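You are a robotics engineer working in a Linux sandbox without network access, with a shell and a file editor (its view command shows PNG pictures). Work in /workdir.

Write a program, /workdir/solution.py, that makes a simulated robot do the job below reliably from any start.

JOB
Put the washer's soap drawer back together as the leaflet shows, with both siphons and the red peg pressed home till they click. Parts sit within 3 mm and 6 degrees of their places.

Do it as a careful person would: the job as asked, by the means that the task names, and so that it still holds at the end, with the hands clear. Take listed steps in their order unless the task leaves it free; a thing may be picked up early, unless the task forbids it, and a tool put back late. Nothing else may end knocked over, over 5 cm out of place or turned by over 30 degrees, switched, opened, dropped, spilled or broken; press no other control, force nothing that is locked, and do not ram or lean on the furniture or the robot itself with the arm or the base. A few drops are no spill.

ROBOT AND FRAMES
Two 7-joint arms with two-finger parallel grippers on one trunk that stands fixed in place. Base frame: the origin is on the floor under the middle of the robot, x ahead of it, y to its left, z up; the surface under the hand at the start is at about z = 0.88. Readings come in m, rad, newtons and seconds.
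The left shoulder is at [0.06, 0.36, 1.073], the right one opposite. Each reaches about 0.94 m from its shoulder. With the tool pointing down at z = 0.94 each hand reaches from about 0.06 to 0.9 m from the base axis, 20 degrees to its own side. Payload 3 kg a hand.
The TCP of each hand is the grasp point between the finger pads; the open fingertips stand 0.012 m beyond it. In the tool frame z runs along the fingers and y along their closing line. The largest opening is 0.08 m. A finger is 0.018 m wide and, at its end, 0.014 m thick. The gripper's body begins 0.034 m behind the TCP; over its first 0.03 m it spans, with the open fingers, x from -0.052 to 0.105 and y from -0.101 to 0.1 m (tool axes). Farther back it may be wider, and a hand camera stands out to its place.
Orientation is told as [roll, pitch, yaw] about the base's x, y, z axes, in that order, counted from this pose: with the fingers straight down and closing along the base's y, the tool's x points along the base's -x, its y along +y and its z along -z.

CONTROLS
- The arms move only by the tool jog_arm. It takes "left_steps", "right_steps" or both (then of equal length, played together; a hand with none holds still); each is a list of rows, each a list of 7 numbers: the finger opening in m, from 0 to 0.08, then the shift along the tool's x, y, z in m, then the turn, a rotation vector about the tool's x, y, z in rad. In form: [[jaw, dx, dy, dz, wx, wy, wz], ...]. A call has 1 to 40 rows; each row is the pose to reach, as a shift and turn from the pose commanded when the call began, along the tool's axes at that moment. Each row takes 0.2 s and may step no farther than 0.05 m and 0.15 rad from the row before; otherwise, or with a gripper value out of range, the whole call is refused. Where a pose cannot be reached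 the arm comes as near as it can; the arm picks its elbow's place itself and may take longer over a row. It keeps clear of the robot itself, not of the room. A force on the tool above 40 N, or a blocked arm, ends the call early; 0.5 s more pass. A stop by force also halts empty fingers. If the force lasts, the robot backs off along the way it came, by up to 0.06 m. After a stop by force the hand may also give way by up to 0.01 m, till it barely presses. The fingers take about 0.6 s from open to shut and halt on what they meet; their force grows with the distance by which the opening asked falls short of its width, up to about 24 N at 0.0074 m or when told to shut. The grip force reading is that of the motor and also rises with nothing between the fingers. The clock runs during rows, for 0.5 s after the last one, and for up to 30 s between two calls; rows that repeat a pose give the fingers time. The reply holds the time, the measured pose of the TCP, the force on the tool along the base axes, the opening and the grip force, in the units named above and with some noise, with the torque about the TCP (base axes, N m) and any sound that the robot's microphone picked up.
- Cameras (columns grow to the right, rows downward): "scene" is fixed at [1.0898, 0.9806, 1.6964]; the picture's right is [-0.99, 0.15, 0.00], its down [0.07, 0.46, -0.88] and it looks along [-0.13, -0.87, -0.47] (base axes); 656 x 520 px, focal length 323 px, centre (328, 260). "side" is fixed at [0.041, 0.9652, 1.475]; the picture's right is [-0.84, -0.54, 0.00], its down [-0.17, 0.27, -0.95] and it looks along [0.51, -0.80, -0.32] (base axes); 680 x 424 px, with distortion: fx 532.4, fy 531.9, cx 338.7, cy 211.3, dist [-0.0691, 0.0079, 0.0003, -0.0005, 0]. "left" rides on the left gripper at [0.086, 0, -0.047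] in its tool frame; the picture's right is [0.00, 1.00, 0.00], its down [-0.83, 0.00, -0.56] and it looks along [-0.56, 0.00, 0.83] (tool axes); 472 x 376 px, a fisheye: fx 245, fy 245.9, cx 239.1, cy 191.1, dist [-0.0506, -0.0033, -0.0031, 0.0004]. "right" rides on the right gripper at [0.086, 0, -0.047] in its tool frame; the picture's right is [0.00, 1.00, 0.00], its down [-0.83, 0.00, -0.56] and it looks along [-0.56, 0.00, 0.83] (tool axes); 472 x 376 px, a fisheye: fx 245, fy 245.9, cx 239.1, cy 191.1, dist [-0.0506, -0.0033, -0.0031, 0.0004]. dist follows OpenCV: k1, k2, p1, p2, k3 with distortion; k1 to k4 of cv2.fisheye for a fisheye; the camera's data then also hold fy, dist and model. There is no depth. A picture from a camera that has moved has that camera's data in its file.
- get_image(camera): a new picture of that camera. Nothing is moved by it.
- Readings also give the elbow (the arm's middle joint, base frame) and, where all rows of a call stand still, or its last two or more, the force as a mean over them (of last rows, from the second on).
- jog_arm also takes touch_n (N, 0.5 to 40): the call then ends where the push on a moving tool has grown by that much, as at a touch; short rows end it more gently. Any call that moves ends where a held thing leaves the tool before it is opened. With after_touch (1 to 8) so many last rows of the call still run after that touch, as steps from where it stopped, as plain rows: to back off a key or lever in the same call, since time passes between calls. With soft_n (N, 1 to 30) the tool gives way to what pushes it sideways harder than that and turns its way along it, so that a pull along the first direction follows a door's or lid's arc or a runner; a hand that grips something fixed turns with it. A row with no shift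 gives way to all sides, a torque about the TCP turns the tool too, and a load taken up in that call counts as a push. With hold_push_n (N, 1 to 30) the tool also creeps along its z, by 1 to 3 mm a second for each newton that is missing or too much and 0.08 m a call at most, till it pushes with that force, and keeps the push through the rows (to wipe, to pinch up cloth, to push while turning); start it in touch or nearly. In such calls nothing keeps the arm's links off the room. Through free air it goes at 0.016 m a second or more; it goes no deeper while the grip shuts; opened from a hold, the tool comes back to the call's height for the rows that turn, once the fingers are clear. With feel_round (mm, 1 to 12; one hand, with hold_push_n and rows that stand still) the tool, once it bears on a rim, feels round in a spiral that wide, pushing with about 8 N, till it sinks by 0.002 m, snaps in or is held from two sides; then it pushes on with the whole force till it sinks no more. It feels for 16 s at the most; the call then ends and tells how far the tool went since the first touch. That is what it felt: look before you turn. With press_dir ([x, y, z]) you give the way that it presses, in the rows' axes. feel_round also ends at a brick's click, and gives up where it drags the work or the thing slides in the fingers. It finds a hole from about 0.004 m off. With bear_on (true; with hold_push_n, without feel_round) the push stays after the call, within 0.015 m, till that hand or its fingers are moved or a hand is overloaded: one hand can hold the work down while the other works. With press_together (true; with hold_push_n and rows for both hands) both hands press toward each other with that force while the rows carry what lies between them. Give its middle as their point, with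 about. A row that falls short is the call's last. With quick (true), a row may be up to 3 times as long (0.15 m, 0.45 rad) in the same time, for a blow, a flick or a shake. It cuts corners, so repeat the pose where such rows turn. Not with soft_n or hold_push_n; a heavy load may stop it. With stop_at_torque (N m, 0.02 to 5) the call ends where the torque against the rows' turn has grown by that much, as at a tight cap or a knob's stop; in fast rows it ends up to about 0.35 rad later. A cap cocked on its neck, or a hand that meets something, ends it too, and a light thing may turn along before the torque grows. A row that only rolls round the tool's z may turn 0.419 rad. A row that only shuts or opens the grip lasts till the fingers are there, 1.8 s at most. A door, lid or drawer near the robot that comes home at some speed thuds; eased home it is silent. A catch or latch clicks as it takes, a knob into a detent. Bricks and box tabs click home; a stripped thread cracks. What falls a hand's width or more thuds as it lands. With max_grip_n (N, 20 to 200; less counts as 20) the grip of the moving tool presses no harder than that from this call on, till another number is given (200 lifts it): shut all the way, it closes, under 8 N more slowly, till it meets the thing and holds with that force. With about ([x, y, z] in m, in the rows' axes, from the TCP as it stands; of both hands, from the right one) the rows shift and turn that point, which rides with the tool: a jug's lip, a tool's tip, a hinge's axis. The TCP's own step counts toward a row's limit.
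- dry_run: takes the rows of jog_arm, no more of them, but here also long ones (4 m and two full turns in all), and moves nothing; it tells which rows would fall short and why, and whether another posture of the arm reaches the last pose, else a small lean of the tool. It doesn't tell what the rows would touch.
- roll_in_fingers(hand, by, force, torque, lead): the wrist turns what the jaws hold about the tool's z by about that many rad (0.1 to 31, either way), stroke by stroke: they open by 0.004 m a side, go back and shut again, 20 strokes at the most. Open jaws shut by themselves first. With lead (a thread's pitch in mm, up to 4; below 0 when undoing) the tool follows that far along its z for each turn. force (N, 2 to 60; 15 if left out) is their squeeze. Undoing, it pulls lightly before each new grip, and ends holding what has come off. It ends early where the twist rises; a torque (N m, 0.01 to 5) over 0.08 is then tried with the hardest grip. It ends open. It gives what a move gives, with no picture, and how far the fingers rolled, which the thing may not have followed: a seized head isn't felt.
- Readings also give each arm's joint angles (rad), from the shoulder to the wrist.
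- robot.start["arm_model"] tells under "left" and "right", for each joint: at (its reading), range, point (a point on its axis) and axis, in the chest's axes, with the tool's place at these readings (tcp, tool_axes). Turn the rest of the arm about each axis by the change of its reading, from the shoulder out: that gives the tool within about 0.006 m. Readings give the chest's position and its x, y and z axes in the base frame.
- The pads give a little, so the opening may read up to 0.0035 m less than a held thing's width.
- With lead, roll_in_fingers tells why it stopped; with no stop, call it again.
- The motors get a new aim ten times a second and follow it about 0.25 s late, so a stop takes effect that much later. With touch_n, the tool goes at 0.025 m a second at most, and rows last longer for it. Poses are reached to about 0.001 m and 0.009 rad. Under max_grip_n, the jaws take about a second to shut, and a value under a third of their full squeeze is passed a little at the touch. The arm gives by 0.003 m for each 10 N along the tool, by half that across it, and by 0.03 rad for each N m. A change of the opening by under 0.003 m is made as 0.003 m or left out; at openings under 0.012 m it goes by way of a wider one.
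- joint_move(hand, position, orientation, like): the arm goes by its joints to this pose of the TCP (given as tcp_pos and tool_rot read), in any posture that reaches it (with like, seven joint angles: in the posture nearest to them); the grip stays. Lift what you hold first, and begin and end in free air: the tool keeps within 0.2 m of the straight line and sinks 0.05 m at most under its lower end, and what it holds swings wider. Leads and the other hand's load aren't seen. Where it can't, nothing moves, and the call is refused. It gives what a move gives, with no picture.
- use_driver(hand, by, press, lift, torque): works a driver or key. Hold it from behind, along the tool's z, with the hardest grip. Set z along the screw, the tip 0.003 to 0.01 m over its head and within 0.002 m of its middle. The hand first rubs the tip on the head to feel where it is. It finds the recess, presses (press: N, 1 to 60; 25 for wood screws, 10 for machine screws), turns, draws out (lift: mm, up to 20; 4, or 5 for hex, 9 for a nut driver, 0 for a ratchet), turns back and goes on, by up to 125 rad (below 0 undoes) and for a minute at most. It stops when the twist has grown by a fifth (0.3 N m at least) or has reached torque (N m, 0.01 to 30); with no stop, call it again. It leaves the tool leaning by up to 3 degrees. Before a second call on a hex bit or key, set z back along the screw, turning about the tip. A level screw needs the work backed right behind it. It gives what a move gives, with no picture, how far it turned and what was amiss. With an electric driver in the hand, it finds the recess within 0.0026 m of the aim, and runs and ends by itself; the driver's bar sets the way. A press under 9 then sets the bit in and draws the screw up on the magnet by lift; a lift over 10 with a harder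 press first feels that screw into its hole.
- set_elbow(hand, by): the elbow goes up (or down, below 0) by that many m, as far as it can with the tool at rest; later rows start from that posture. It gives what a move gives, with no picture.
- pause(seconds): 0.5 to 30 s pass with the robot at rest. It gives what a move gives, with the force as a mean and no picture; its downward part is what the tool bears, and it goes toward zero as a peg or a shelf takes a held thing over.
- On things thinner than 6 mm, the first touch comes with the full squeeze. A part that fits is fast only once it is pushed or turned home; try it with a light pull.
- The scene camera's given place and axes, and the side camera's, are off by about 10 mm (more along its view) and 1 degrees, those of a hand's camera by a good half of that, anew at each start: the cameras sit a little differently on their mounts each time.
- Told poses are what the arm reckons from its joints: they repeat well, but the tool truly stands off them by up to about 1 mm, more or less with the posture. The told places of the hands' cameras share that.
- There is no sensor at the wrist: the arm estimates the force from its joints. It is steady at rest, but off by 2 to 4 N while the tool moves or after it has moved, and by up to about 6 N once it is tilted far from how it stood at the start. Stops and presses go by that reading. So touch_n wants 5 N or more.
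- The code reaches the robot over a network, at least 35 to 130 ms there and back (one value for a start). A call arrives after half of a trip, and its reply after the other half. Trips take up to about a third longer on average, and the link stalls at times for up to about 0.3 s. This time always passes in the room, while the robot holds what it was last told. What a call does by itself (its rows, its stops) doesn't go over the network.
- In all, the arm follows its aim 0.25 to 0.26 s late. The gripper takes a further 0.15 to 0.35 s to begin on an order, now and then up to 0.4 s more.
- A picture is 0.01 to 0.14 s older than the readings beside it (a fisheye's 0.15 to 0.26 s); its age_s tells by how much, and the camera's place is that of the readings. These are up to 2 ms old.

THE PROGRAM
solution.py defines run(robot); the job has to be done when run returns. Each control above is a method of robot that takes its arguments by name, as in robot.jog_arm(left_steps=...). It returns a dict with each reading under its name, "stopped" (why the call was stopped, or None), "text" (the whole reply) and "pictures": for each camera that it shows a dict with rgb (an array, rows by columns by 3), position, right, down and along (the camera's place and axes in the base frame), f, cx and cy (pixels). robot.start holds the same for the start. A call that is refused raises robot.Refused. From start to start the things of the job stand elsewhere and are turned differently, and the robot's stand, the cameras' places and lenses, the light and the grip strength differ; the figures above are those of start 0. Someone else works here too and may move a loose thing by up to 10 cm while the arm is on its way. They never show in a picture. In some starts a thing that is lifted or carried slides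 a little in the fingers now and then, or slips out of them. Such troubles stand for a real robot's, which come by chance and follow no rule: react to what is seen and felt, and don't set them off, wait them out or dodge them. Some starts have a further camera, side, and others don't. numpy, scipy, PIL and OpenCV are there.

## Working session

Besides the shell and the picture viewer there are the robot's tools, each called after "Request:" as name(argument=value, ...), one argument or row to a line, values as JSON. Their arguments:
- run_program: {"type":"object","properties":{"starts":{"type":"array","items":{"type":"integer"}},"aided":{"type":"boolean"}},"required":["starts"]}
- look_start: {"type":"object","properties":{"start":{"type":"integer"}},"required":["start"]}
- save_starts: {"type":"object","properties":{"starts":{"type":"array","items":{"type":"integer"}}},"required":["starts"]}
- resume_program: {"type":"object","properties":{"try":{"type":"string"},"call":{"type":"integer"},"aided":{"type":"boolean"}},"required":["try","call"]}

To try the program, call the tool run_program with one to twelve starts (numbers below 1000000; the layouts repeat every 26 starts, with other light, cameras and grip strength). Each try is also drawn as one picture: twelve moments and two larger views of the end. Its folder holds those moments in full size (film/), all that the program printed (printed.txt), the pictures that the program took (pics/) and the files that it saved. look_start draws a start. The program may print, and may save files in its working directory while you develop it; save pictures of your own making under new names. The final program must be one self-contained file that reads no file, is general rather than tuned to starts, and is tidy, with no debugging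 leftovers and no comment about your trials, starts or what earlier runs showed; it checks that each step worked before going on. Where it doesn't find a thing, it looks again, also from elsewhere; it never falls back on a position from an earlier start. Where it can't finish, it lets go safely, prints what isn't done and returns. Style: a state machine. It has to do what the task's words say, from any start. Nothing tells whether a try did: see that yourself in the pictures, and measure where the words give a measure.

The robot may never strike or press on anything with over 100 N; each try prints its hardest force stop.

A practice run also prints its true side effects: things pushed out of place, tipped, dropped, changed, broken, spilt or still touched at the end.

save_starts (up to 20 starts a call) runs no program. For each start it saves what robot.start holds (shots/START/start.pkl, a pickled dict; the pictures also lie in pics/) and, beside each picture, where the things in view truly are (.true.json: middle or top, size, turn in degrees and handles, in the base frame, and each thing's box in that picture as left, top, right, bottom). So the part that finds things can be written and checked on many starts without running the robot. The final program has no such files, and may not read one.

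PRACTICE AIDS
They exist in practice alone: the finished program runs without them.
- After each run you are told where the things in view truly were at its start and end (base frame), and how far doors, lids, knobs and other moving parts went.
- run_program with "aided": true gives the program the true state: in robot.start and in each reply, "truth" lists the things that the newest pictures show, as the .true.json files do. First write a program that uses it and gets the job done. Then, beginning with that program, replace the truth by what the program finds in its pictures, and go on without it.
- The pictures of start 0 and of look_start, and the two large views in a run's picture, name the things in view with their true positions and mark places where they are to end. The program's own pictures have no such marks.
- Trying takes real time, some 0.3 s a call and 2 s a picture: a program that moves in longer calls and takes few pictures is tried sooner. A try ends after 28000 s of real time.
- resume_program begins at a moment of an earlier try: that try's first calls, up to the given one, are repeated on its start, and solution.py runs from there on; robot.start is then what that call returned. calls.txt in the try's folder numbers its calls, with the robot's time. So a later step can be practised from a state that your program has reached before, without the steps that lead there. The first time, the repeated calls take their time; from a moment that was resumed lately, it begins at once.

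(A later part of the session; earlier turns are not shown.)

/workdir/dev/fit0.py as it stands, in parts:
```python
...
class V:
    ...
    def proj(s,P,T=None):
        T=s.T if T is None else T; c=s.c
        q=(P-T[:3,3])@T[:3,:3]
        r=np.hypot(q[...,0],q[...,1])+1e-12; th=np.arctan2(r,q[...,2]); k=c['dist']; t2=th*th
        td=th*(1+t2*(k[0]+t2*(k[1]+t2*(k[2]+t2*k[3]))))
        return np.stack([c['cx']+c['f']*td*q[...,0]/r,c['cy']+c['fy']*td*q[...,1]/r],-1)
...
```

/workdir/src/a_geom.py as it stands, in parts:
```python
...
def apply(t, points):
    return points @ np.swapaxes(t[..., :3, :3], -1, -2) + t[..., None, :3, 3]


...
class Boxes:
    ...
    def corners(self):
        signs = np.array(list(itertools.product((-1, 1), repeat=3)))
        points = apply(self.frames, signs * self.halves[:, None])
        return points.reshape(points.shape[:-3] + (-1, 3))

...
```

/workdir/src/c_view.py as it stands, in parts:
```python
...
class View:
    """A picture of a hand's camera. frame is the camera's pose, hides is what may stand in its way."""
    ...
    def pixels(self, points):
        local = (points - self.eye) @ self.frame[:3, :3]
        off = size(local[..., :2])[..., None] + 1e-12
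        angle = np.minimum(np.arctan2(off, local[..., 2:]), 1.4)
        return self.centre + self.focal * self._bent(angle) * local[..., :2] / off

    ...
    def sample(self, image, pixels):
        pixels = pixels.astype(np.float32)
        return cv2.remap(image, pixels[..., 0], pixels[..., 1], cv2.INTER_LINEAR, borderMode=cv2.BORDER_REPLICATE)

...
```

View /workdir/v/a.png

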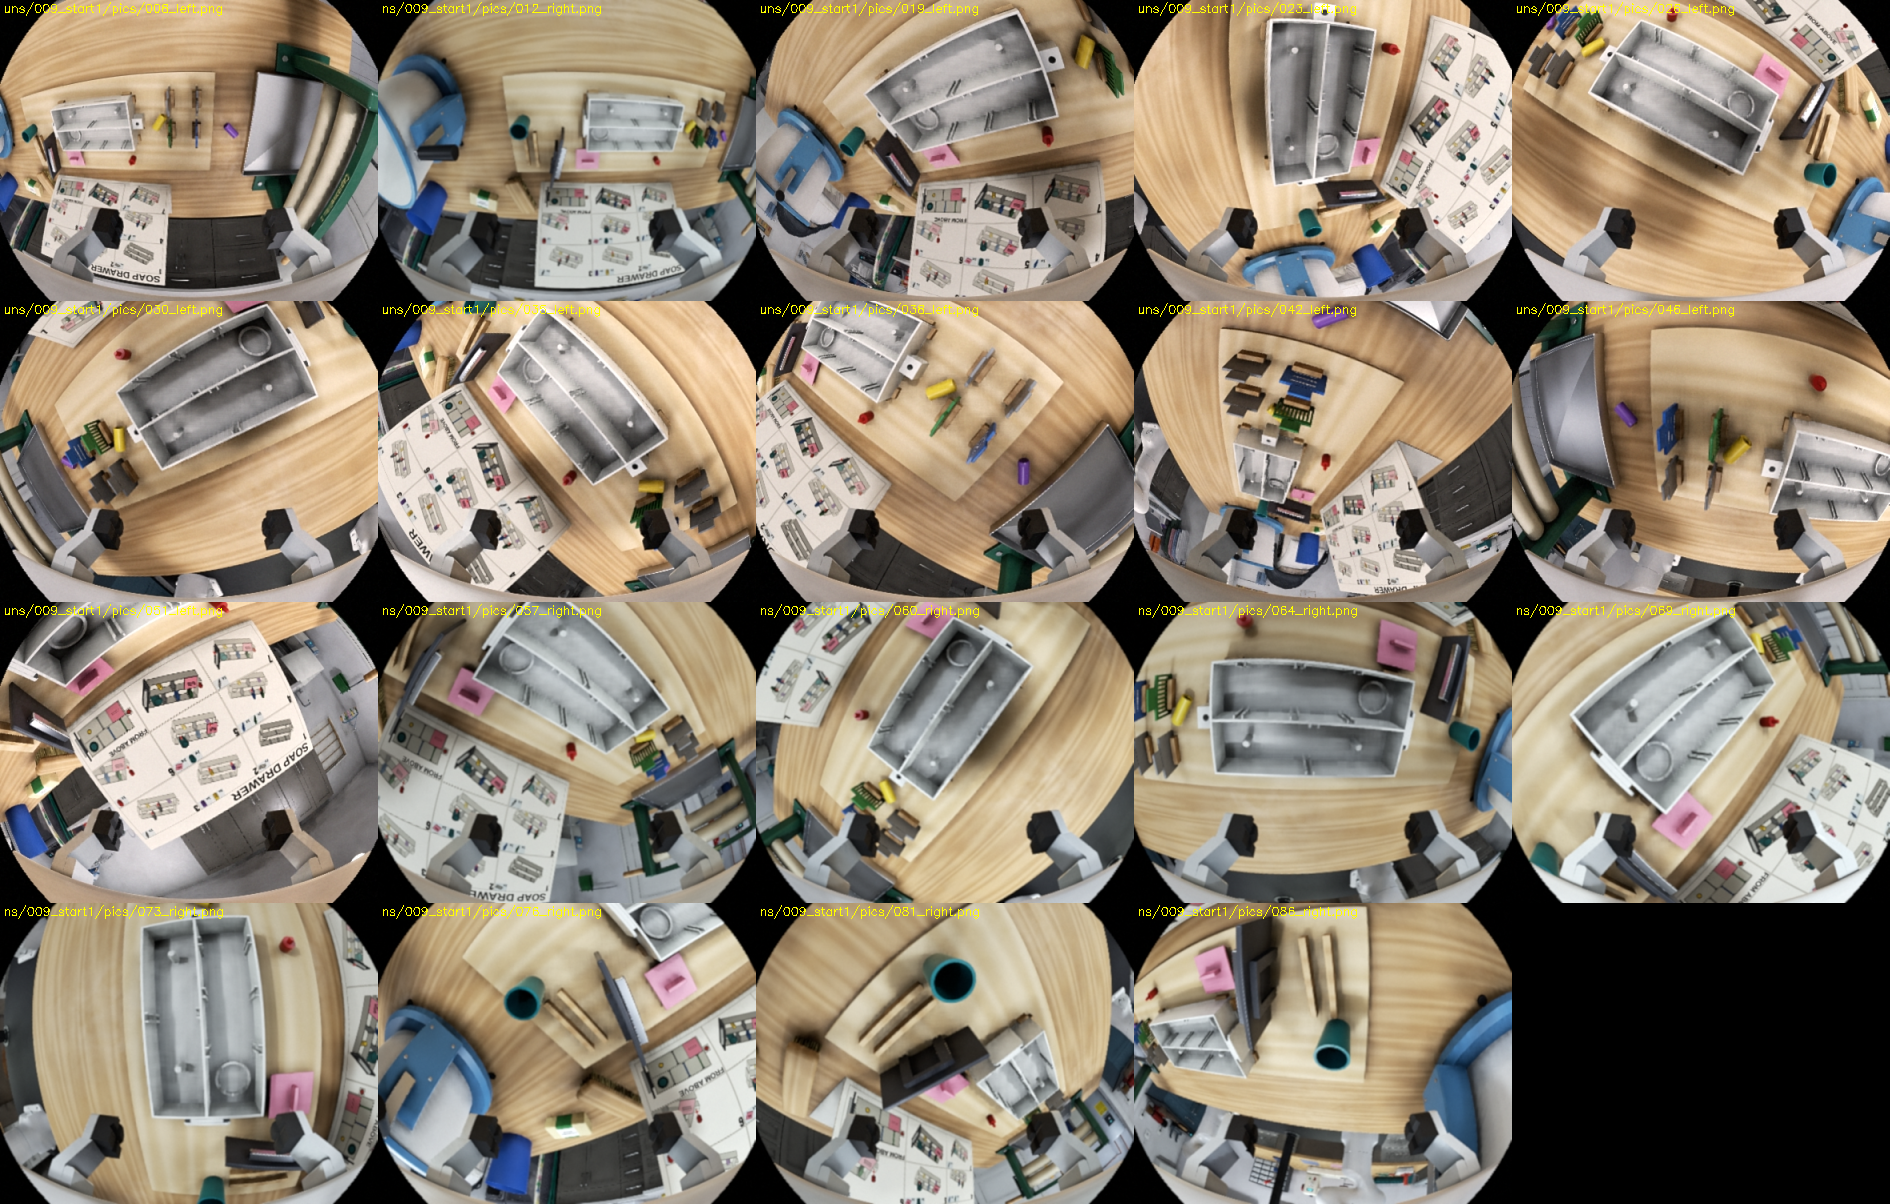

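Request:
run_program(
  starts=[3,4,9,10,16,21,22,8,15,19,25,5],
  aided=true,
)

```text
start 3: the program ran to its end; ended at 104 s after 74 calls; force stops 0; side effects: none; picture: runs/010_start3/film.png
truly, at the start (base frame, m): divider middle [0.605, 0.26, 0.919], turned -90.0 degrees; divider middle [0.605, 0.2, 0.919], turned -90.0 degrees; liquid gate middle [0.685, 0.26, 0.919], turned -90.0 degrees; fluff sieve middle [0.685, 0.2, 0.919], turned -90.0 degrees; softener cover middle [0.719, -0.179, 0.902], turned 125.0 degrees; measuring beaker middle [0.639, -0.183, 0.916], turned 6.0 degrees; drawer front middle [0.668, -0.345, 0.893], turned -109.0 degrees; softener siphon middle [0.727, 0.347, 0.889], turned 140.0 degrees; bleach siphon middle [0.787, -0.122, 0.898], turned -112.0 degrees; release peg middle [0.77, 0.09, 0.906], turned -90.0 degrees; crank washer crank middle [0.6, -0.36, 1.099], turned to -0.0 degrees (shut 0.0, open 360.0); wringer top roller middle [0.68, 0.52, 1.079], turned to -0.0 degrees (shut 0.0, open 360.0); wringer crank middle [0.696, 0.52, 1.025], turned to 0.0 degrees (shut 0.0, open 360.0); dispenser body middle [0.655, 0.008, 0.912], turned -90.0 degrees; drawer board middle [0.68, 0.0, 0.891], turned -90.0 degrees
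truly, at the end (base frame, m): divider middle [0.605, 0.26, 0.919], turned -90.0 degrees; divider middle [0.605, 0.2, 0.919], turned -90.0 degrees; liquid gate middle [0.685, 0.26, 0.919], turned -90.0 degrees; fluff sieve middle [0.685, 0.2, 0.919], turned -90.0 degrees; softener cover middle [0.719, -0.179, 0.902], turned 125.0 degrees; measuring beaker middle [0.639, -0.183, 0.916], turned 6.0 degrees; drawer front middle [0.668, -0.345, 0.893], turned -109.0 degrees; softener siphon middle [0.727, 0.347, 0.889], turned 140.0 degrees; bleach siphon middle [0.787, -0.122, 0.898], turned -112.0 degrees; release peg middle [0.77, 0.09, 0.906], turned -90.0 degrees; crank washer crank middle [0.6, -0.36, 1.099], turned to -0.0 degrees (shut 0.0, open 360.0); wringer top roller middle [0.68, 0.52, 1.079], turned to -0.0 degrees (shut 0.0, open 360.0); wringer crank middle [0.696, 0.52, 1.025], turned to 0.0 degrees (shut 0.0, open 360.0); crank washer middle [0.6, -0.573, 1.0], turned 90.0 degrees; crank washer paddle middle [0.6, -0.58, 0.932], turned to -0.0 degrees (shut 0.0, open 360.0)
truly, parts that move: crank washer crank turns from 0 (shut) to 360 (open) degrees: -0 at the start, -0 to -0 on the way, -0 at the end; wringer top roller turns from 0 (shut) to 360 (open) degrees: -0 at the start, -0 to -0 on the way, -0 at the end; wringer crank turns from 0 (shut) to 360 (open) degrees: 0 at the start, 0 to 0 on the way, 0 at the end; island cupboard drawer slides from 0 (shut) to 420 (open) mm: 0 at the start, 0 to 0 on the way, 0 at the end; crank washer paddle turns from 0 (shut) to 360 (open) degrees: -0 at the start, -0 to -0 on the way, -0 at the end
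clock 103.8

start 4: the program ran to its end; ended at 105 s after 74 calls; force stops 0; side effects: none; picture: runs/010_start4/film.png
truly, at the start (base frame, m): divider middle [0.655, 0.21, 0.919], turned -90.0 degrees; divider middle [0.655, 0.15, 0.919], turned -90.0 degrees; liquid gate middle [0.735, 0.21, 0.919], turned -90.0 degrees; fluff sieve middle [0.735, 0.15, 0.919], turned -90.0 degrees; softener cover middle [0.815, -0.155, 0.902], turned -90.0 degrees; measuring beaker middle [0.84, -0.255, 0.916], turned -66.0 degrees; drawer front middle [0.783, -0.382, 0.893], turned -91.0 degrees; softener siphon middle [0.762, 0.242, 0.898], turned -4.0 degrees; bleach siphon middle [0.777, 0.311, 0.889], turned 121.0 degrees; release peg middle [0.82, 0.04, 0.906], turned -90.0 degrees; crank washer crank middle [0.65, -0.41, 1.099], turned to -0.0 degrees (shut 0.0, open 360.0); wringer top roller middle [0.73, 0.47, 1.079], turned to -0.0 degrees (shut 0.0, open 360.0); wringer crank middle [0.746, 0.47, 1.025], turned to 0.0 degrees (shut 0.0, open 360.0); dispenser body middle [0.705, -0.042, 0.912], turned -90.0 degrees; drawer board middle [0.73, -0.05, 0.891], turned -90.0 degrees
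truly, at the end (base frame, m): divider middle [0.655, 0.21, 0.919], turned -90.0 degrees; divider middle [0.655, 0.15, 0.919], turned -90.0 degrees; liquid gate middle [0.735, 0.21, 0.919], turned -90.0 degrees; fluff sieve middle [0.735, 0.15, 0.919], turned -90.0 degrees; softener cover middle [0.815, -0.155, 0.902], turned -90.0 degrees; measuring beaker middle [0.84, -0.255, 0.916], turned -66.0 degrees; drawer front middle [0.783, -0.382, 0.893], turned -91.0 degrees; softener siphon middle [0.762, 0.242, 0.898], turned -4.0 degrees; bleach siphon middle [0.777, 0.311, 0.889], turned 121.0 degrees; release peg middle [0.82, 0.04, 0.906], turned -90.0 degrees; crank washer crank middle [0.65, -0.41, 1.099], turned to -0.0 degrees (shut 0.0, open 360.0); wringer top roller middle [0.73, 0.47, 1.079], turned to -0.0 degrees (shut 0.0, open 360.0); wringer crank middle [0.746, 0.47, 1.025], turned to 0.0 degrees (shut 0.0, open 360.0)
truly, parts that move: crank washer crank turns from 0 (shut) to 360 (open) degrees: -0 at the start, -0 to -0 on the way, -0 at the end; wringer top roller turns from 0 (shut) to 360 (open) degrees: -0 at the start, -0 to -0 on the way, -0 at the end; wringer crank turns from 0 (shut) to 360 (open) degrees: 0 at the start, 0 to 0 on the way, 0 at the end
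clock 104.6

start 9: the program ran to its end; ended at 103 s after 75 calls; force stops 0; side effects: none; picture: runs/010_start9/film.png
truly, at the start (base frame, m): divider middle [0.605, 0.26, 0.919], turned -90.0 degrees; divider middle [0.605, 0.2, 0.919], turned -90.0 degrees; liquid gate middle [0.685, 0.26, 0.919], turned -90.0 degrees; fluff sieve middle [0.685, 0.2, 0.919], turned -90.0 degrees; softener cover middle [0.774, -0.037, 0.902], turned -78.0 degrees; measuring beaker middle [0.707, -0.166, 0.916], turned -158.0 degrees; drawer front middle [0.677, -0.346, 0.893], turned -106.0 degrees; softener siphon middle [0.659, 0.166, 0.898], turned -167.0 degrees; bleach siphon middle [0.775, 0.028, 0.898], turned -143.0 degrees; release peg middle [0.77, 0.09, 0.906], turned -90.0 degrees; crank washer crank middle [0.6, -0.36, 1.099], turned to -0.0 degrees (shut 0.0, open 360.0); wringer top roller middle [0.68, 0.52, 1.079], turned to -0.0 degrees (shut 0.0, open 360.0); wringer crank middle [0.696, 0.52, 1.025], turned to 0.0 degrees (shut 0.0, open 360.0); dispenser body middle [0.655, 0.008, 0.912], turned -90.0 degrees; crank washer middle [0.6, -0.573, 1.0], turned 90.0 degrees; drawer board middle [0.68, 0.0, 0.891], turned -90.0 degrees
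truly, at the end (base frame, m): divider middle [0.605, 0.26, 0.919], turned -90.0 degrees; divider middle [0.605, 0.2, 0.919], turned -90.0 degrees; liquid gate middle [0.685, 0.26, 0.919], turned -90.0 degrees; fluff sieve middle [0.685, 0.2, 0.919], turned -90.0 degrees; softener cover middle [0.774, -0.037, 0.902], turned -78.0 degrees; measuring beaker middle [0.707, -0.166, 0.916], turned -158.0 degrees; drawer front middle [0.677, -0.346, 0.893], turned -106.0 degrees; softener siphon middle [0.659, 0.166, 0.898], turned -167.0 degrees; bleach siphon middle [0.775, 0.028, 0.898], turned -143.0 degrees; release peg middle [0.77, 0.09, 0.906], turned -90.0 degrees; crank washer crank middle [0.6, -0.36, 1.099], turned to -0.0 degrees (shut 0.0, open 360.0); wringer top roller middle [0.68, 0.52, 1.079], turned to -0.0 degrees (shut 0.0, open 360.0); wringer crank middle [0.696, 0.52, 1.025], turned to 0.0 degrees (shut 0.0, open 360.0); crank washer middle [0.6, -0.573, 1.0], turned 90.0 degrees; crank washer paddle middle [0.6, -0.58, 0.932], turned to -0.0 degrees (shut 0.0, open 360.0)
truly, parts that move: crank washer crank turns from 0 (shut) to 360 (open) degrees: -0 at the start, -0 to -0 on the way, -0 at the end; wringer top roller turns from 0 (shut) to 360 (open) degrees: -0 at the start, -0 to -0 on the way, -0 at the end; wringer crank turns from 0 (shut) to 360 (open) degrees: 0 at the start, 0 to 0 on the way, 0 at the end; crank washer paddle turns from 0 (shut) to 360 (open) degrees: -0 at the start, -0 to -0 on the way, -0 at the end
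clock 102.7

start 10: the program ran to its end; ended at 108 s after 74 calls; force stops 0; side effects: none; picture: runs/010_start10/film.png
truly, at the start (base frame, m): divider middle [0.655, 0.21, 0.919], turned -90.0 degrees; divider middle [0.655, 0.15, 0.919], turned -90.0 degrees; liquid gate middle [0.735, 0.21, 0.919], turned -90.0 degrees; fluff sieve middle [0.735, 0.15, 0.919], turned -90.0 degrees; softener cover middle [0.734, -0.244, 0.902], turned 171.0 degrees; measuring beaker middle [0.541, -0.055, 0.9], turned 84.0 degrees; drawer front middle [0.719, -0.341, 0.921], turned -87.0 degrees; softener siphon middle [0.676, 0.237, 0.898], turned 162.0 degrees; bleach siphon middle [0.863, -0.053, 0.898], turned 37.0 degrees; release peg middle [0.82, 0.04, 0.906], turned -90.0 degrees; crank washer crank middle [0.65, -0.41, 1.099], turned to -0.0 degrees (shut 0.0, open 360.0); wringer top roller middle [0.73, 0.47, 1.079], turned to -0.0 degrees (shut 0.0, open 360.0); wringer crank middle [0.746, 0.47, 1.025], turned to 0.0 degrees (shut 0.0, open 360.0); dispenser body middle [0.705, -0.042, 0.912], turned -90.0 degrees; drawer board middle [0.73, -0.05, 0.891], turned -90.0 degrees; crank washer middle [0.65, -0.623, 1.0], turned 90.0 degrees
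truly, at the end (base frame, m): divider middle [0.655, 0.21, 0.919], turned -90.0 degrees; divider middle [0.655, 0.15, 0.919], turned -90.0 degrees; liquid gate middle [0.735, 0.21, 0.919], turned -90.0 degrees; fluff sieve middle [0.735, 0.15, 0.919], turned -90.0 degrees; softener cover middle [0.734, -0.244, 0.902], turned 171.0 degrees; measuring beaker middle [0.541, -0.055, 0.9], turned 84.0 degrees; drawer front middle [0.719, -0.341, 0.921], turned -87.0 degrees; softener siphon middle [0.676, 0.237, 0.898], turned 162.0 degrees; bleach siphon middle [0.863, -0.053, 0.898], turned 37.0 degrees; release peg middle [0.82, 0.04, 0.906], turned -90.0 degrees; crank washer crank middle [0.65, -0.41, 1.099], turned to -0.0 degrees (shut 0.0, open 360.0); wringer top roller middle [0.73, 0.47, 1.079], turned to -0.0 degrees (shut 0.0, open 360.0); wringer crank middle [0.746, 0.47, 1.025], turned to 0.0 degrees (shut 0.0, open 360.0)
truly, parts that move: crank washer crank turns from 0 (shut) to 360 (open) degrees: -0 at the start, -0 to -0 on the way, -0 at the end; wringer top roller turns from 0 (shut) to 360 (open) degrees: -0 at the start, -0 to -0 on the way, -0 at the end; wringer crank turns from 0 (shut) to 360 (open) degrees: 0 at the start, 0 to 0 on the way, 0 at the end
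clock 107.6

start 16: the program ran to its end; ended at 110 s after 73 calls; force stops 0; side effects: none; picture: runs/010_start16/film.png
truly, at the start (base frame, m): divider middle [0.655, 0.11, 0.919], turned -90.0 degrees; divider middle [0.655, 0.05, 0.919], turned -90.0 degrees; liquid gate middle [0.735, 0.11, 0.919], turned -90.0 degrees; fluff sieve middle [0.735, 0.05, 0.919], turned -90.0 degrees; softener cover middle [0.815, -0.255, 0.902], turned -90.0 degrees; measuring beaker middle [0.821, -0.502, 0.9], turned 178.0 degrees; drawer front middle [0.68, -0.394, 0.921], turned -5.0 degrees; softener siphon middle [0.701, 0.143, 0.898], turned 84.0 degrees; bleach siphon middle [0.82, -0.201, 0.898], turned -170.0 degrees; release peg middle [0.82, -0.06, 0.906], turned -90.0 degrees; crank washer crank middle [0.65, -0.51, 1.099], turned to -0.0 degrees (shut 0.0, open 360.0); dispenser body middle [0.705, -0.142, 0.912], turned -90.0 degrees; wringer top roller middle [0.73, 0.37, 1.079], turned to -0.0 degrees (shut 0.0, open 360.0); drawer board middle [0.73, -0.15, 0.891], turned -90.0 degrees; wringer crank middle [0.745, 0.37, 1.025], turned to 0.0 degrees (shut 0.0, open 360.0)
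truly, at the end (base frame, m): divider middle [0.655, 0.11, 0.919], turned -90.0 degrees; divider middle [0.655, 0.05, 0.919], turned -90.0 degrees; liquid gate middle [0.735, 0.11, 0.919], turned -90.0 degrees; fluff sieve middle [0.735, 0.05, 0.919], turned -90.0 degrees; softener cover middle [0.815, -0.255, 0.902], turned -90.0 degrees; measuring beaker middle [0.821, -0.502, 0.9], turned 178.0 degrees; drawer front middle [0.68, -0.394, 0.921], turned -5.0 degrees; softener siphon middle [0.701, 0.143, 0.898], turned 84.0 degrees; bleach siphon middle [0.82, -0.201, 0.898], turned -170.0 degrees; release peg middle [0.82, -0.06, 0.906], turned -90.0 degrees; crank washer crank middle [0.65, -0.51, 1.099], turned to -0.0 degrees (shut 0.0, open 360.0); wringer top roller middle [0.73, 0.37, 1.079], turned to -0.0 degrees (shut 0.0, open 360.0); wringer crank middle [0.745, 0.37, 1.025], turned to 0.0 degrees (shut 0.0, open 360.0)
truly, parts that move: crank washer crank turns from 0 (shut) to 360 (open) degrees: -0 at the start, -0 to -0 on the way, -0 at the end; wringer top roller turns from 0 (shut) to 360 (open) degrees: -0 at the start, -0 to -0 on the way, -0 at the end; wringer crank turns from 0 (shut) to 360 (open) degrees: 0 at the start, 0 to 0 on the way, 0 at the end; crank washer paddle turns from 0 (shut) to 360 (open) degrees: -0 at the start, -0 to -0 on the way, -0 at the end
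clock 110.2

start 21: the program ran to its end; ended at 112 s after 70 calls; force stops 0; side effects: none; picture: runs/010_start21/film.png
truly, at the start (base frame, m): divider middle [0.795, -0.26, 0.919], turned 90.0 degrees; divider middle [0.795, -0.2, 0.919], turned 90.0 degrees; liquid gate middle [0.715, -0.26, 0.919], turned 90.0 degrees; fluff sieve middle [0.715, -0.2, 0.919], turned 90.0 degrees; softener cover middle [0.648, 0.185, 0.902], turned 36.0 degrees; measuring beaker middle [0.755, 0.233, 0.916], turned -71.0 degrees; drawer front middle [0.683, 0.301, 0.921], turned 99.0 degrees; softener siphon middle [0.632, -0.028, 0.898], turned 20.0 degrees; bleach siphon middle [0.63, -0.2, 0.908], turned 90.0 degrees; release peg middle [0.63, -0.09, 0.906], turned 90.0 degrees; crank washer crank middle [0.8, 0.36, 1.099], turned to -0.0 degrees (shut 0.0, open 360.0); drawer leaflet middle [0.457, 0.013, 1.023], turned 85.0 degrees; scrubbing brush middle [0.5, 0.3, 0.9], turned 15.0 degrees; wringer top roller middle [0.72, -0.52, 1.079], turned to -0.0 degrees (shut 0.0, open 360.0); wringer crank middle [0.705, -0.52, 1.025], turned to 0.0 degrees (shut 0.0, open 360.0); soap bar middle [0.47, 0.44, 0.897], turned 70.0 degrees
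truly, at the end (base frame, m): divider middle [0.795, -0.26, 0.919], turned 90.0 degrees; divider middle [0.795, -0.2, 0.919], turned 90.0 degrees; liquid gate middle [0.715, -0.26, 0.919], turned 90.0 degrees; fluff sieve middle [0.715, -0.2, 0.919], turned 90.0 degrees; softener cover middle [0.648, 0.185, 0.902], turned 36.0 degrees; measuring beaker middle [0.755, 0.233, 0.916], turned -71.0 degrees; drawer front middle [0.683, 0.301, 0.921], turned 99.0 degrees; softener siphon middle [0.632, -0.028, 0.898], turned 20.0 degrees; bleach siphon middle [0.63, -0.2, 0.908], turned 90.0 degrees; release peg middle [0.63, -0.09, 0.906], turned 90.0 degrees; wringer top roller middle [0.72, -0.52, 1.079], turned to -0.0 degrees (shut 0.0, open 360.0); soap bar middle [0.47, 0.44, 0.897], turned 70.0 degrees; wringer crank middle [0.705, -0.52, 1.025], turned to 0.0 degrees (shut 0.0, open 360.0); water jug middle [0.458, 0.691, 0.965], turned 120.0 degrees; scrubbing brush middle [0.5, 0.3, 0.9], turned 15.0 degrees
truly, parts that move: crank washer crank turns from 0 (shut) to 360 (open) degrees: -0 at the start, -0 to -0 on the way, -0 at the end; wringer top roller turns from 0 (shut) to 360 (open) degrees: -0 at the start, -0 to -0 on the way, -0 at the end; wringer crank turns from 0 (shut) to 360 (open) degrees: 0 at the start, 0 to 0 on the way, 0 at the end; island cupboard drawer slides from 0 (shut) to 420 (open) mm: 0 at the start, 0 to 0 on the way, 0 at the end
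no way left
no way right
clock 111.8

start 22: the program ran to its end; ended at 112 s after 73 calls; force stops 0; side effects: none; picture: runs/010_start22/film.png
truly, at the start (base frame, m): divider middle [0.605, 0.26, 0.919], turned -90.0 degrees; divider middle [0.605, 0.2, 0.919], turned -90.0 degrees; liquid gate middle [0.685, 0.26, 0.919], turned -90.0 degrees; fluff sieve middle [0.685, 0.2, 0.919], turned -90.0 degrees; softener cover middle [0.682, -0.185, 0.902], turned 78.0 degrees; measuring beaker middle [0.743, -0.296, 0.916], turned 119.0 degrees; drawer front middle [0.67, -0.313, 0.92], turned 0.0 degrees; softener siphon middle [0.613, 0.287, 0.898], turned -93.0 degrees; bleach siphon middle [0.557, -0.025, 0.898], turned -36.0 degrees; release peg middle [0.77, 0.09, 0.906], turned -90.0 degrees; crank washer crank middle [0.6, -0.36, 1.099], turned to -0.0 degrees (shut 0.0, open 360.0); wringer top roller middle [0.68, 0.52, 1.079], turned to -0.0 degrees (shut 0.0, open 360.0); dispenser body middle [0.655, 0.008, 0.912], turned -90.0 degrees; wringer crank middle [0.696, 0.52, 1.025], turned to 0.0 degrees (shut 0.0, open 360.0); drawer board middle [0.68, 0.0, 0.891], turned -90.0 degrees
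truly, at the end (base frame, m): divider middle [0.605, 0.26, 0.919], turned -90.0 degrees; divider middle [0.605, 0.2, 0.919], turned -90.0 degrees; liquid gate middle [0.685, 0.26, 0.919], turned -90.0 degrees; fluff sieve middle [0.685, 0.2, 0.919], turned -90.0 degrees; softener cover middle [0.682, -0.185, 0.902], turned 78.0 degrees; measuring beaker middle [0.743, -0.296, 0.916], turned 119.0 degrees; drawer front middle [0.67, -0.313, 0.92], turned 0.0 degrees; softener siphon middle [0.613, 0.287, 0.898], turned -93.0 degrees; bleach siphon middle [0.557, -0.025, 0.898], turned -36.0 degrees; release peg middle [0.77, 0.09, 0.906], turned -90.0 degrees; crank washer crank middle [0.6, -0.36, 1.099], turned to -0.0 degrees (shut 0.0, open 360.0); wringer top roller middle [0.68, 0.52, 1.079], turned to -0.0 degrees (shut 0.0, open 360.0); wringer crank middle [0.696, 0.52, 1.025], turned to 0.0 degrees (shut 0.0, open 360.0); crank washer middle [0.6, -0.573, 1.0], turned 90.0 degrees; crank washer paddle middle [0.6, -0.58, 0.932], turned to -0.0 degrees (shut 0.0, open 360.0)
truly, parts that move: crank washer crank turns from 0 (shut) to 360 (open) degrees: -0 at the start, -0 to -0 on the way, -0 at the end; wringer top roller turns from 0 (shut) to 360 (open) degrees: -0 at the start, -0 to -0 on the way, -0 at the end; wringer crank turns from 0 (shut) to 360 (open) degrees: 0 at the start, 0 to 0 on the way, 0 at the end; island cupboard drawer slides from 0 (shut) to 420 (open) mm: 0 at the start, 0 to 0 on the way, 0 at the end; crank washer paddle turns from 0 (shut) to 360 (open) degrees: -0 at the start, -0 to -0 on the way, -0 at the end
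clock 111.9

start 8: the program ran to its end; ended at 105 s after 73 calls; force stops 0; side effects: none; picture: runs/010_start8/film.png
truly, at the start (base frame, m): divider middle [0.605, 0.26, 0.919], turned -90.0 degrees; divider middle [0.605, 0.2, 0.919], turned -90.0 degrees; liquid gate middle [0.685, 0.26, 0.919], turned -90.0 degrees; fluff sieve middle [0.685, 0.2, 0.919], turned -90.0 degrees; softener cover middle [0.765, -0.105, 0.902], turned -90.0 degrees; measuring beaker middle [0.793, -0.204, 0.916], turned 177.0 degrees; drawer front middle [0.692, -0.269, 0.921], turned 85.0 degrees; softener siphon middle [0.744, 0.038, 0.898], turned 164.0 degrees; bleach siphon middle [0.845, 0.032, 0.889], turned -166.0 degrees; release peg middle [0.77, 0.09, 0.906], turned -90.0 degrees; crank washer crank middle [0.6, -0.36, 1.099], turned to -0.0 degrees (shut 0.0, open 360.0); dispenser body middle [0.655, 0.008, 0.912], turned -90.0 degrees; drawer board middle [0.68, 0.0, 0.891], turned -90.0 degrees; wringer top roller middle [0.68, 0.52, 1.079], turned to -0.0 degrees (shut 0.0, open 360.0); wringer crank middle [0.696, 0.52, 1.025], turned to 0.0 degrees (shut 0.0, open 360.0); drawer leaflet middle [0.929, -0.01, 1.023], turned -92.0 degrees
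truly, at the end (base frame, m): divider middle [0.605, 0.26, 0.919], turned -90.0 degrees; divider middle [0.605, 0.2, 0.919], turned -90.0 degrees; liquid gate middle [0.685, 0.26, 0.919], turned -90.0 degrees; fluff sieve middle [0.685, 0.2, 0.919], turned -90.0 degrees; softener cover middle [0.765, -0.105, 0.902], turned -90.0 degrees; measuring beaker middle [0.793, -0.204, 0.916], turned 177.0 degrees; drawer front middle [0.692, -0.269, 0.921], turned 85.0 degrees; softener siphon middle [0.744, 0.038, 0.898], turned 164.0 degrees; bleach siphon middle [0.845, 0.032, 0.889], turned -166.0 degrees; release peg middle [0.77, 0.09, 0.906], turned -90.0 degrees; crank washer crank middle [0.6, -0.36, 1.099], turned to -0.0 degrees (shut 0.0, open 360.0); wringer top roller middle [0.68, 0.52, 1.079], turned to -0.0 degrees (shut 0.0, open 360.0); wringer crank middle [0.696, 0.52, 1.025], turned to 0.0 degrees (shut 0.0, open 360.0); crank washer middle [0.6, -0.573, 1.0], turned 90.0 degrees; crank washer paddle middle [0.6, -0.58, 0.932], turned to -0.0 degrees (shut 0.0, open 360.0)
truly, parts that move: crank washer crank turns from 0 (shut) to 360 (open) degrees: -0 at the start, -0 to -0 on the way, -0 at the end; wringer top roller turns from 0 (shut) to 360 (open) degrees: -0 at the start, -0 to -0 on the way, -0 at the end; wringer crank turns from 0 (shut) to 360 (open) degrees: 0 at the start, 0 to 0 on the way, 0 at the end; island cupboard drawer slides from 0 (shut) to 420 (open) mm: 0 at the start, 0 to 0 on the way, 0 at the end; crank washer paddle turns from 0 (shut) to 360 (open) degrees: -0 at the start, -0 to -0 on the way, -0 at the end
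clock 105.3

start 15: the program ran to its end; ended at 105 s after 73 calls; force stops 0; side effects: none; picture: runs/010_start15/film.png
truly, at the start (base frame, m): divider middle [0.655, 0.21, 0.919], turned -90.0 degrees; divider middle [0.655, 0.15, 0.919], turned -90.0 degrees; liquid gate middle [0.735, 0.21, 0.919], turned -90.0 degrees; fluff sieve middle [0.735, 0.15, 0.919], turned -90.0 degrees; softener cover middle [0.815, -0.155, 0.902], turned -90.0 degrees; measuring beaker middle [0.685, -0.206, 0.916], turned 176.0 degrees; drawer front middle [0.785, -0.303, 0.921], turned -90.0 degrees; softener siphon middle [0.626, 0.264, 0.894], turned 53.0 degrees; bleach siphon middle [0.802, -0.082, 0.898], turned -72.0 degrees; release peg middle [0.82, 0.04, 0.906], turned -90.0 degrees; crank washer crank middle [0.65, -0.41, 1.099], turned to -0.0 degrees (shut 0.0, open 360.0); wringer top roller middle [0.73, 0.47, 1.079], turned to -0.0 degrees (shut 0.0, open 360.0); wringer crank middle [0.745, 0.47, 1.025], turned to 0.0 degrees (shut 0.0, open 360.0); crank washer middle [0.65, -0.622, 1.0], turned 90.0 degrees; dispenser body middle [0.705, -0.042, 0.912], turned -90.0 degrees; drawer board middle [0.73, -0.05, 0.891], turned -90.0 degrees
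truly, at the end (base frame, m): divider middle [0.655, 0.21, 0.919], turned -90.0 degrees; divider middle [0.655, 0.15, 0.919], turned -90.0 degrees; liquid gate middle [0.735, 0.21, 0.919], turned -90.0 degrees; fluff sieve middle [0.735, 0.15, 0.919], turned -90.0 degrees; softener cover middle [0.815, -0.155, 0.902], turned -90.0 degrees; measuring beaker middle [0.685, -0.206, 0.916], turned 176.0 degrees; drawer front middle [0.785, -0.303, 0.921], turned -90.0 degrees; softener siphon middle [0.626, 0.264, 0.894], turned 53.0 degrees; bleach siphon middle [0.802, -0.082, 0.898], turned -72.0 degrees; release peg middle [0.82, 0.04, 0.906], turned -90.0 degrees; crank washer crank middle [0.65, -0.41, 1.099], turned to -0.0 degrees (shut 0.0, open 360.0); wringer top roller middle [0.73, 0.47, 1.079], turned to -0.0 degrees (shut 0.0, open 360.0); wringer crank middle [0.745, 0.47, 1.025], turned to 0.0 degrees (shut 0.0, open 360.0)
truly, parts that move: crank washer crank turns from 0 (shut) to 360 (open) degrees: -0 at the start, -0 to -0 on the way, -0 at the end; wringer top roller turns from 0 (shut) to 360 (open) degrees: -0 at the start, -0 to -0 on the way, -0 at the end; wringer crank turns from 0 (shut) to 360 (open) degrees: 0 at the start, 0 to 0 on the way, 0 at the end
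clock 104.7

start 19: the program ran to its end; ended at 108 s after 75 calls; force stops 0; side effects: none; picture: runs/010_start19/film.png
truly, at the start (base frame, m): divider middle [0.605, 0.11, 0.919], turned -90.0 degrees; divider middle [0.605, 0.05, 0.919], turned -90.0 degrees; liquid gate middle [0.685, 0.11, 0.919], turned -90.0 degrees; fluff sieve middle [0.685, 0.05, 0.919], turned -90.0 degrees; softener cover middle [0.69, -0.339, 0.902], turned -15.0 degrees; measuring beaker middle [0.773, -0.17, 0.916], turned -148.0 degrees; drawer front middle [0.735, -0.403, 0.921], turned -90.0 degrees; softener siphon middle [0.69, 0.147, 0.898], turned -79.0 degrees; bleach siphon middle [0.641, 0.155, 0.897], turned 124.0 degrees; release peg middle [0.77, -0.06, 0.906], turned -90.0 degrees; crank washer crank middle [0.6, -0.51, 1.099], turned to -0.0 degrees (shut 0.0, open 360.0); wringer top roller middle [0.68, 0.37, 1.079], turned to -0.0 degrees (shut 0.0, open 360.0); dispenser body middle [0.655, -0.142, 0.912], turned -90.0 degrees; drawer board middle [0.68, -0.15, 0.891], turned -90.0 degrees; wringer crank middle [0.695, 0.37, 1.025], turned to 0.0 degrees (shut 0.0, open 360.0)
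truly, at the end (base frame, m): divider middle [0.605, 0.11, 0.919], turned -90.0 degrees; divider middle [0.605, 0.05, 0.919], turned -90.0 degrees; liquid gate middle [0.685, 0.11, 0.919], turned -90.0 degrees; fluff sieve middle [0.685, 0.05, 0.919], turned -90.0 degrees; softener cover middle [0.69, -0.339, 0.902], turned -15.0 degrees; measuring beaker middle [0.773, -0.17, 0.916], turned -148.0 degrees; drawer front middle [0.735, -0.403, 0.921], turned -90.0 degrees; softener siphon middle [0.69, 0.147, 0.898], turned -79.0 degrees; bleach siphon middle [0.641, 0.155, 0.897], turned 124.0 degrees; release peg middle [0.77, -0.06, 0.906], turned -90.0 degrees; crank washer crank middle [0.6, -0.51, 1.099], turned to -0.0 degrees (shut 0.0, open 360.0); wringer top roller middle [0.68, 0.37, 1.079], turned to -0.0 degrees (shut 0.0, open 360.0); wringer crank middle [0.695, 0.37, 1.025], turned to 0.0 degrees (shut 0.0, open 360.0)
truly, parts that move: crank washer crank turns from 0 (shut) to 360 (open) degrees: -0 at the start, -0 to -0 on the way, -0 at the end; wringer top roller turns from 0 (shut) to 360 (open) degrees: -0 at the start, -0 to -0 on the way, -0 at the end; wringer crank turns from 0 (shut) to 360 (open) degrees: 0 at the start, 0 to 0 on the way, 0 at the end; island cupboard drawer slides from 0 (shut) to 420 (open) mm: 0 at the start, 0 to 0 on the way, 0 at the end; crank washer paddle turns from 0 (shut) to 360 (open) degrees: -0 at the start, -0 to -0 on the way, -0 at the end
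clock 108.4

start 25: the program ran to its end; ended at 101 s after 74 calls; force stops 0; side effects: none; picture: runs/010_start25/film.png
truly, at the start (base frame, m): divider middle [0.655, 0.26, 0.919], turned -90.0 degrees; divider middle [0.655, 0.2, 0.919], turned -90.0 degrees; liquid gate middle [0.735, 0.26, 0.919], turned -90.0 degrees; fluff sieve middle [0.735, 0.2, 0.919], turned -90.0 degrees; softener cover middle [0.831, -0.18, 0.902], turned 147.0 degrees; measuring beaker middle [0.824, -0.098, 0.916], turned -18.0 degrees; drawer front middle [0.785, -0.253, 0.921], turned -90.0 degrees; softener siphon middle [0.703, 0.167, 0.898], turned -58.0 degrees; bleach siphon middle [0.712, 0.305, 0.896], turned 124.0 degrees; release peg middle [0.82, 0.09, 0.906], turned -90.0 degrees; crank washer crank middle [0.65, -0.36, 1.099], turned to -0.0 degrees (shut 0.0, open 360.0); dispenser body middle [0.705, 0.008, 0.912], turned -90.0 degrees; wringer top roller middle [0.73, 0.52, 1.079], turned to -0.0 degrees (shut 0.0, open 360.0); drawer board middle [0.73, 0.0, 0.891], turned -90.0 degrees; wringer crank middle [0.746, 0.52, 1.025], turned to 0.0 degrees (shut 0.0, open 360.0); drawer leaflet middle [0.988, -0.026, 1.023], turned -86.0 degrees
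truly, at the end (base frame, m): divider middle [0.655, 0.26, 0.919], turned -90.0 degrees; divider middle [0.655, 0.2, 0.919], turned -90.0 degrees; liquid gate middle [0.735, 0.26, 0.919], turned -90.0 degrees; fluff sieve middle [0.735, 0.2, 0.919], turned -90.0 degrees; softener cover middle [0.831, -0.18, 0.902], turned 147.0 degrees; measuring beaker middle [0.824, -0.098, 0.916], turned -18.0 degrees; drawer front middle [0.785, -0.253, 0.921], turned -90.0 degrees; softener siphon middle [0.703, 0.167, 0.898], turned -58.0 degrees; bleach siphon middle [0.712, 0.305, 0.896], turned 124.0 degrees; release peg middle [0.82, 0.09, 0.906], turned -90.0 degrees; crank washer crank middle [0.65, -0.36, 1.099], turned to -0.0 degrees (shut 0.0, open 360.0); wringer top roller middle [0.73, 0.52, 1.079], turned to -0.0 degrees (shut 0.0, open 360.0); wringer crank middle [0.746, 0.52, 1.025], turned to 0.0 degrees (shut 0.0, open 360.0)
truly, parts that move: crank washer crank turns from 0 (shut) to 360 (open) degrees: -0 at the start, -0 to -0 on the way, -0 at the end; wringer top roller turns from 0 (shut) to 360 (open) degrees: -0 at the start, -0 to -0 on the way, -0 at the end; wringer crank turns from 0 (shut) to 360 (open) degrees: 0 at the start, 0 to 0 on the way, 0 at the end; island cupboard drawer slides from 0 (shut) to 420 (open) mm: 0 at the start, 0 to 0 on the way, 0 at the end
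clock 100.9

start 5: the program ran to its end; ended at 106 s after 73 calls; force stops 0; side effects: none; picture: runs/010_start5/film.png
truly, at the start (base frame, m): divider middle [0.655, 0.16, 0.919], turned -90.0 degrees; divider middle [0.655, 0.1, 0.919], turned -90.0 degrees; liquid gate middle [0.735, 0.16, 0.919], turned -90.0 degrees; fluff sieve middle [0.735, 0.1, 0.919], turned -90.0 degrees; softener cover middle [0.822, -0.281, 0.902], turned 104.0 degrees; measuring beaker middle [0.812, -0.148, 0.916], turned -133.0 degrees; drawer front middle [0.706, -0.374, 0.921], turned -31.0 degrees; softener siphon middle [0.777, 0.197, 0.898], turned -79.0 degrees; bleach siphon middle [0.82, 0.1, 0.908], turned -90.0 degrees; release peg middle [0.82, -0.01, 0.906], turned -90.0 degrees; crank washer crank middle [0.65, -0.46, 1.099], turned to -0.0 degrees (shut 0.0, open 360.0); dispenser body middle [0.705, -0.092, 0.912], turned -90.0 degrees; wringer top roller middle [0.73, 0.42, 1.079], turned to -0.0 degrees (shut 0.0, open 360.0); drawer board middle [0.73, -0.1, 0.891], turned -90.0 degrees; wringer crank middle [0.746, 0.42, 1.025], turned to 0.0 degrees (shut 0.0, open 360.0); drawer leaflet middle [0.97, -0.122, 1.023], turned -90.0 degrees
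truly, at the end (base frame, m): divider middle [0.655, 0.16, 0.919], turned -90.0 degrees; divider middle [0.655, 0.1, 0.919], turned -90.0 degrees; liquid gate middle [0.735, 0.16, 0.919], turned -90.0 degrees; fluff sieve middle [0.735, 0.1, 0.919], turned -90.0 degrees; softener cover middle [0.822, -0.281, 0.902], turned 104.0 degrees; measuring beaker middle [0.812, -0.148, 0.916], turned -133.0 degrees; drawer front middle [0.706, -0.374, 0.921], turned -31.0 degrees; softener siphon middle [0.777, 0.197, 0.898], turned -79.0 degrees; bleach siphon middle [0.82, 0.1, 0.908], turned -90.0 degrees; release peg middle [0.82, -0.01, 0.906], turned -90.0 degrees; crank washer crank middle [0.65, -0.46, 1.099], turned to -0.0 degrees (shut 0.0, open 360.0); wringer top roller middle [0.73, 0.42, 1.079], turned to -0.0 degrees (shut 0.0, open 360.0); wringer crank middle [0.746, 0.42, 1.025], turned to 0.0 degrees (shut 0.0, open 360.0)
truly, parts that move: crank washer crank turns from 0 (shut) to 360 (open) degrees: -0 at the start, -0 to -0 on the way, -0 at the end; wringer top roller turns from 0 (shut) to 360 (open) degrees: -0 at the start, -0 to -0 on the way, -0 at the end; wringer crank turns from 0 (shut) to 360 (open) degrees: 0 at the start, 0 to 0 on the way, 0 at the end
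clock 105.5
```

```bash
cd /workdir; cat > dev/data.py <<'E'
import pickle,time,json,glob,sys,os
for f in sorted(glob.glob('/workdir/src/*.py')): exec(compile(open(f).read(),f,'exec'))
np.set_printoptions(precision=2,suppress=True,linewidth=170)
RUNS=sorted(glob.glob('/workdir/runs/0[01][09]_start*/data.pkl'))
def load(f):
    d=pickle.load(open(f,'rb')); d['n']=int(f.split('start')[1].split('/')[0]); return d
def sheet(ims,out,cols,names=None):
    ims=[np.ascontiguousarray(i) for i in ims]
    for i,n in zip(ims,names or []): cv2.putText(i,str(n),(3,14),0,.5,(255,255,0),1,cv2.LINE_AA)
    while len(ims)%cols: ims.append(ims[0]*0)
    cv2.imwrite('/workdir/v/'+out,np.vstack([np.hstack(ims[k:k+cols]) for k in range(0,len(ims),cols)])[:,:,::-1])
def wire(im,proj,B,col,sc=1,off=(0,0)):
    for c in B.corners().reshape(-1,8,3):
        for i,j in[(0,1),(2,3),(4,5),(6,7),(0,2),(1,3),(4,6),(5,7),(0,4),(1,5),(2,6),(3,7)]:
            u=proj(c[i]+np.linspace(0,1,8)[:,None]*(c[j]-c[i]))-off; cv2.polylines(im,[np.round(((u+.5)*sc-.5)*8).astype(np.int32)],False,col,1,cv2.LINE_AA,3)
E
cd dev; python3 - <<'E'
exec(open('data.py').read())
ims=[];names=[];lf=[];ln=[]
for f in RUNS:
    d=load(f)
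    for e in d['log']:
        if e['tag']=='survey': ims.append(cv2.resize(e['pic']['rgb'],None,fx=.66,fy=.66,interpolation=cv2.INTER_AREA)); names.append(f"{d['n']} {e['hand']}")
        if e['tag']=='leaflet':
            v=View(e['pic'],'left'); X,Z=np.meshgrid(np.arange(-.26,.26,.0011),np.arange(.19,-.04,-.0011))
            P=apply(d['TB'],np.stack([X,.21+.25*Z,Z],-1).reshape(-1,3)).reshape(X.shape+(3,)); lf.append(v.sample(v.rgb,v.pixels(P))); ln.append(d['n'])
sheet(ims,'a.png',6,names); sheet(lf,'b.png',4,ln)
E
```

```text
(no output)
```

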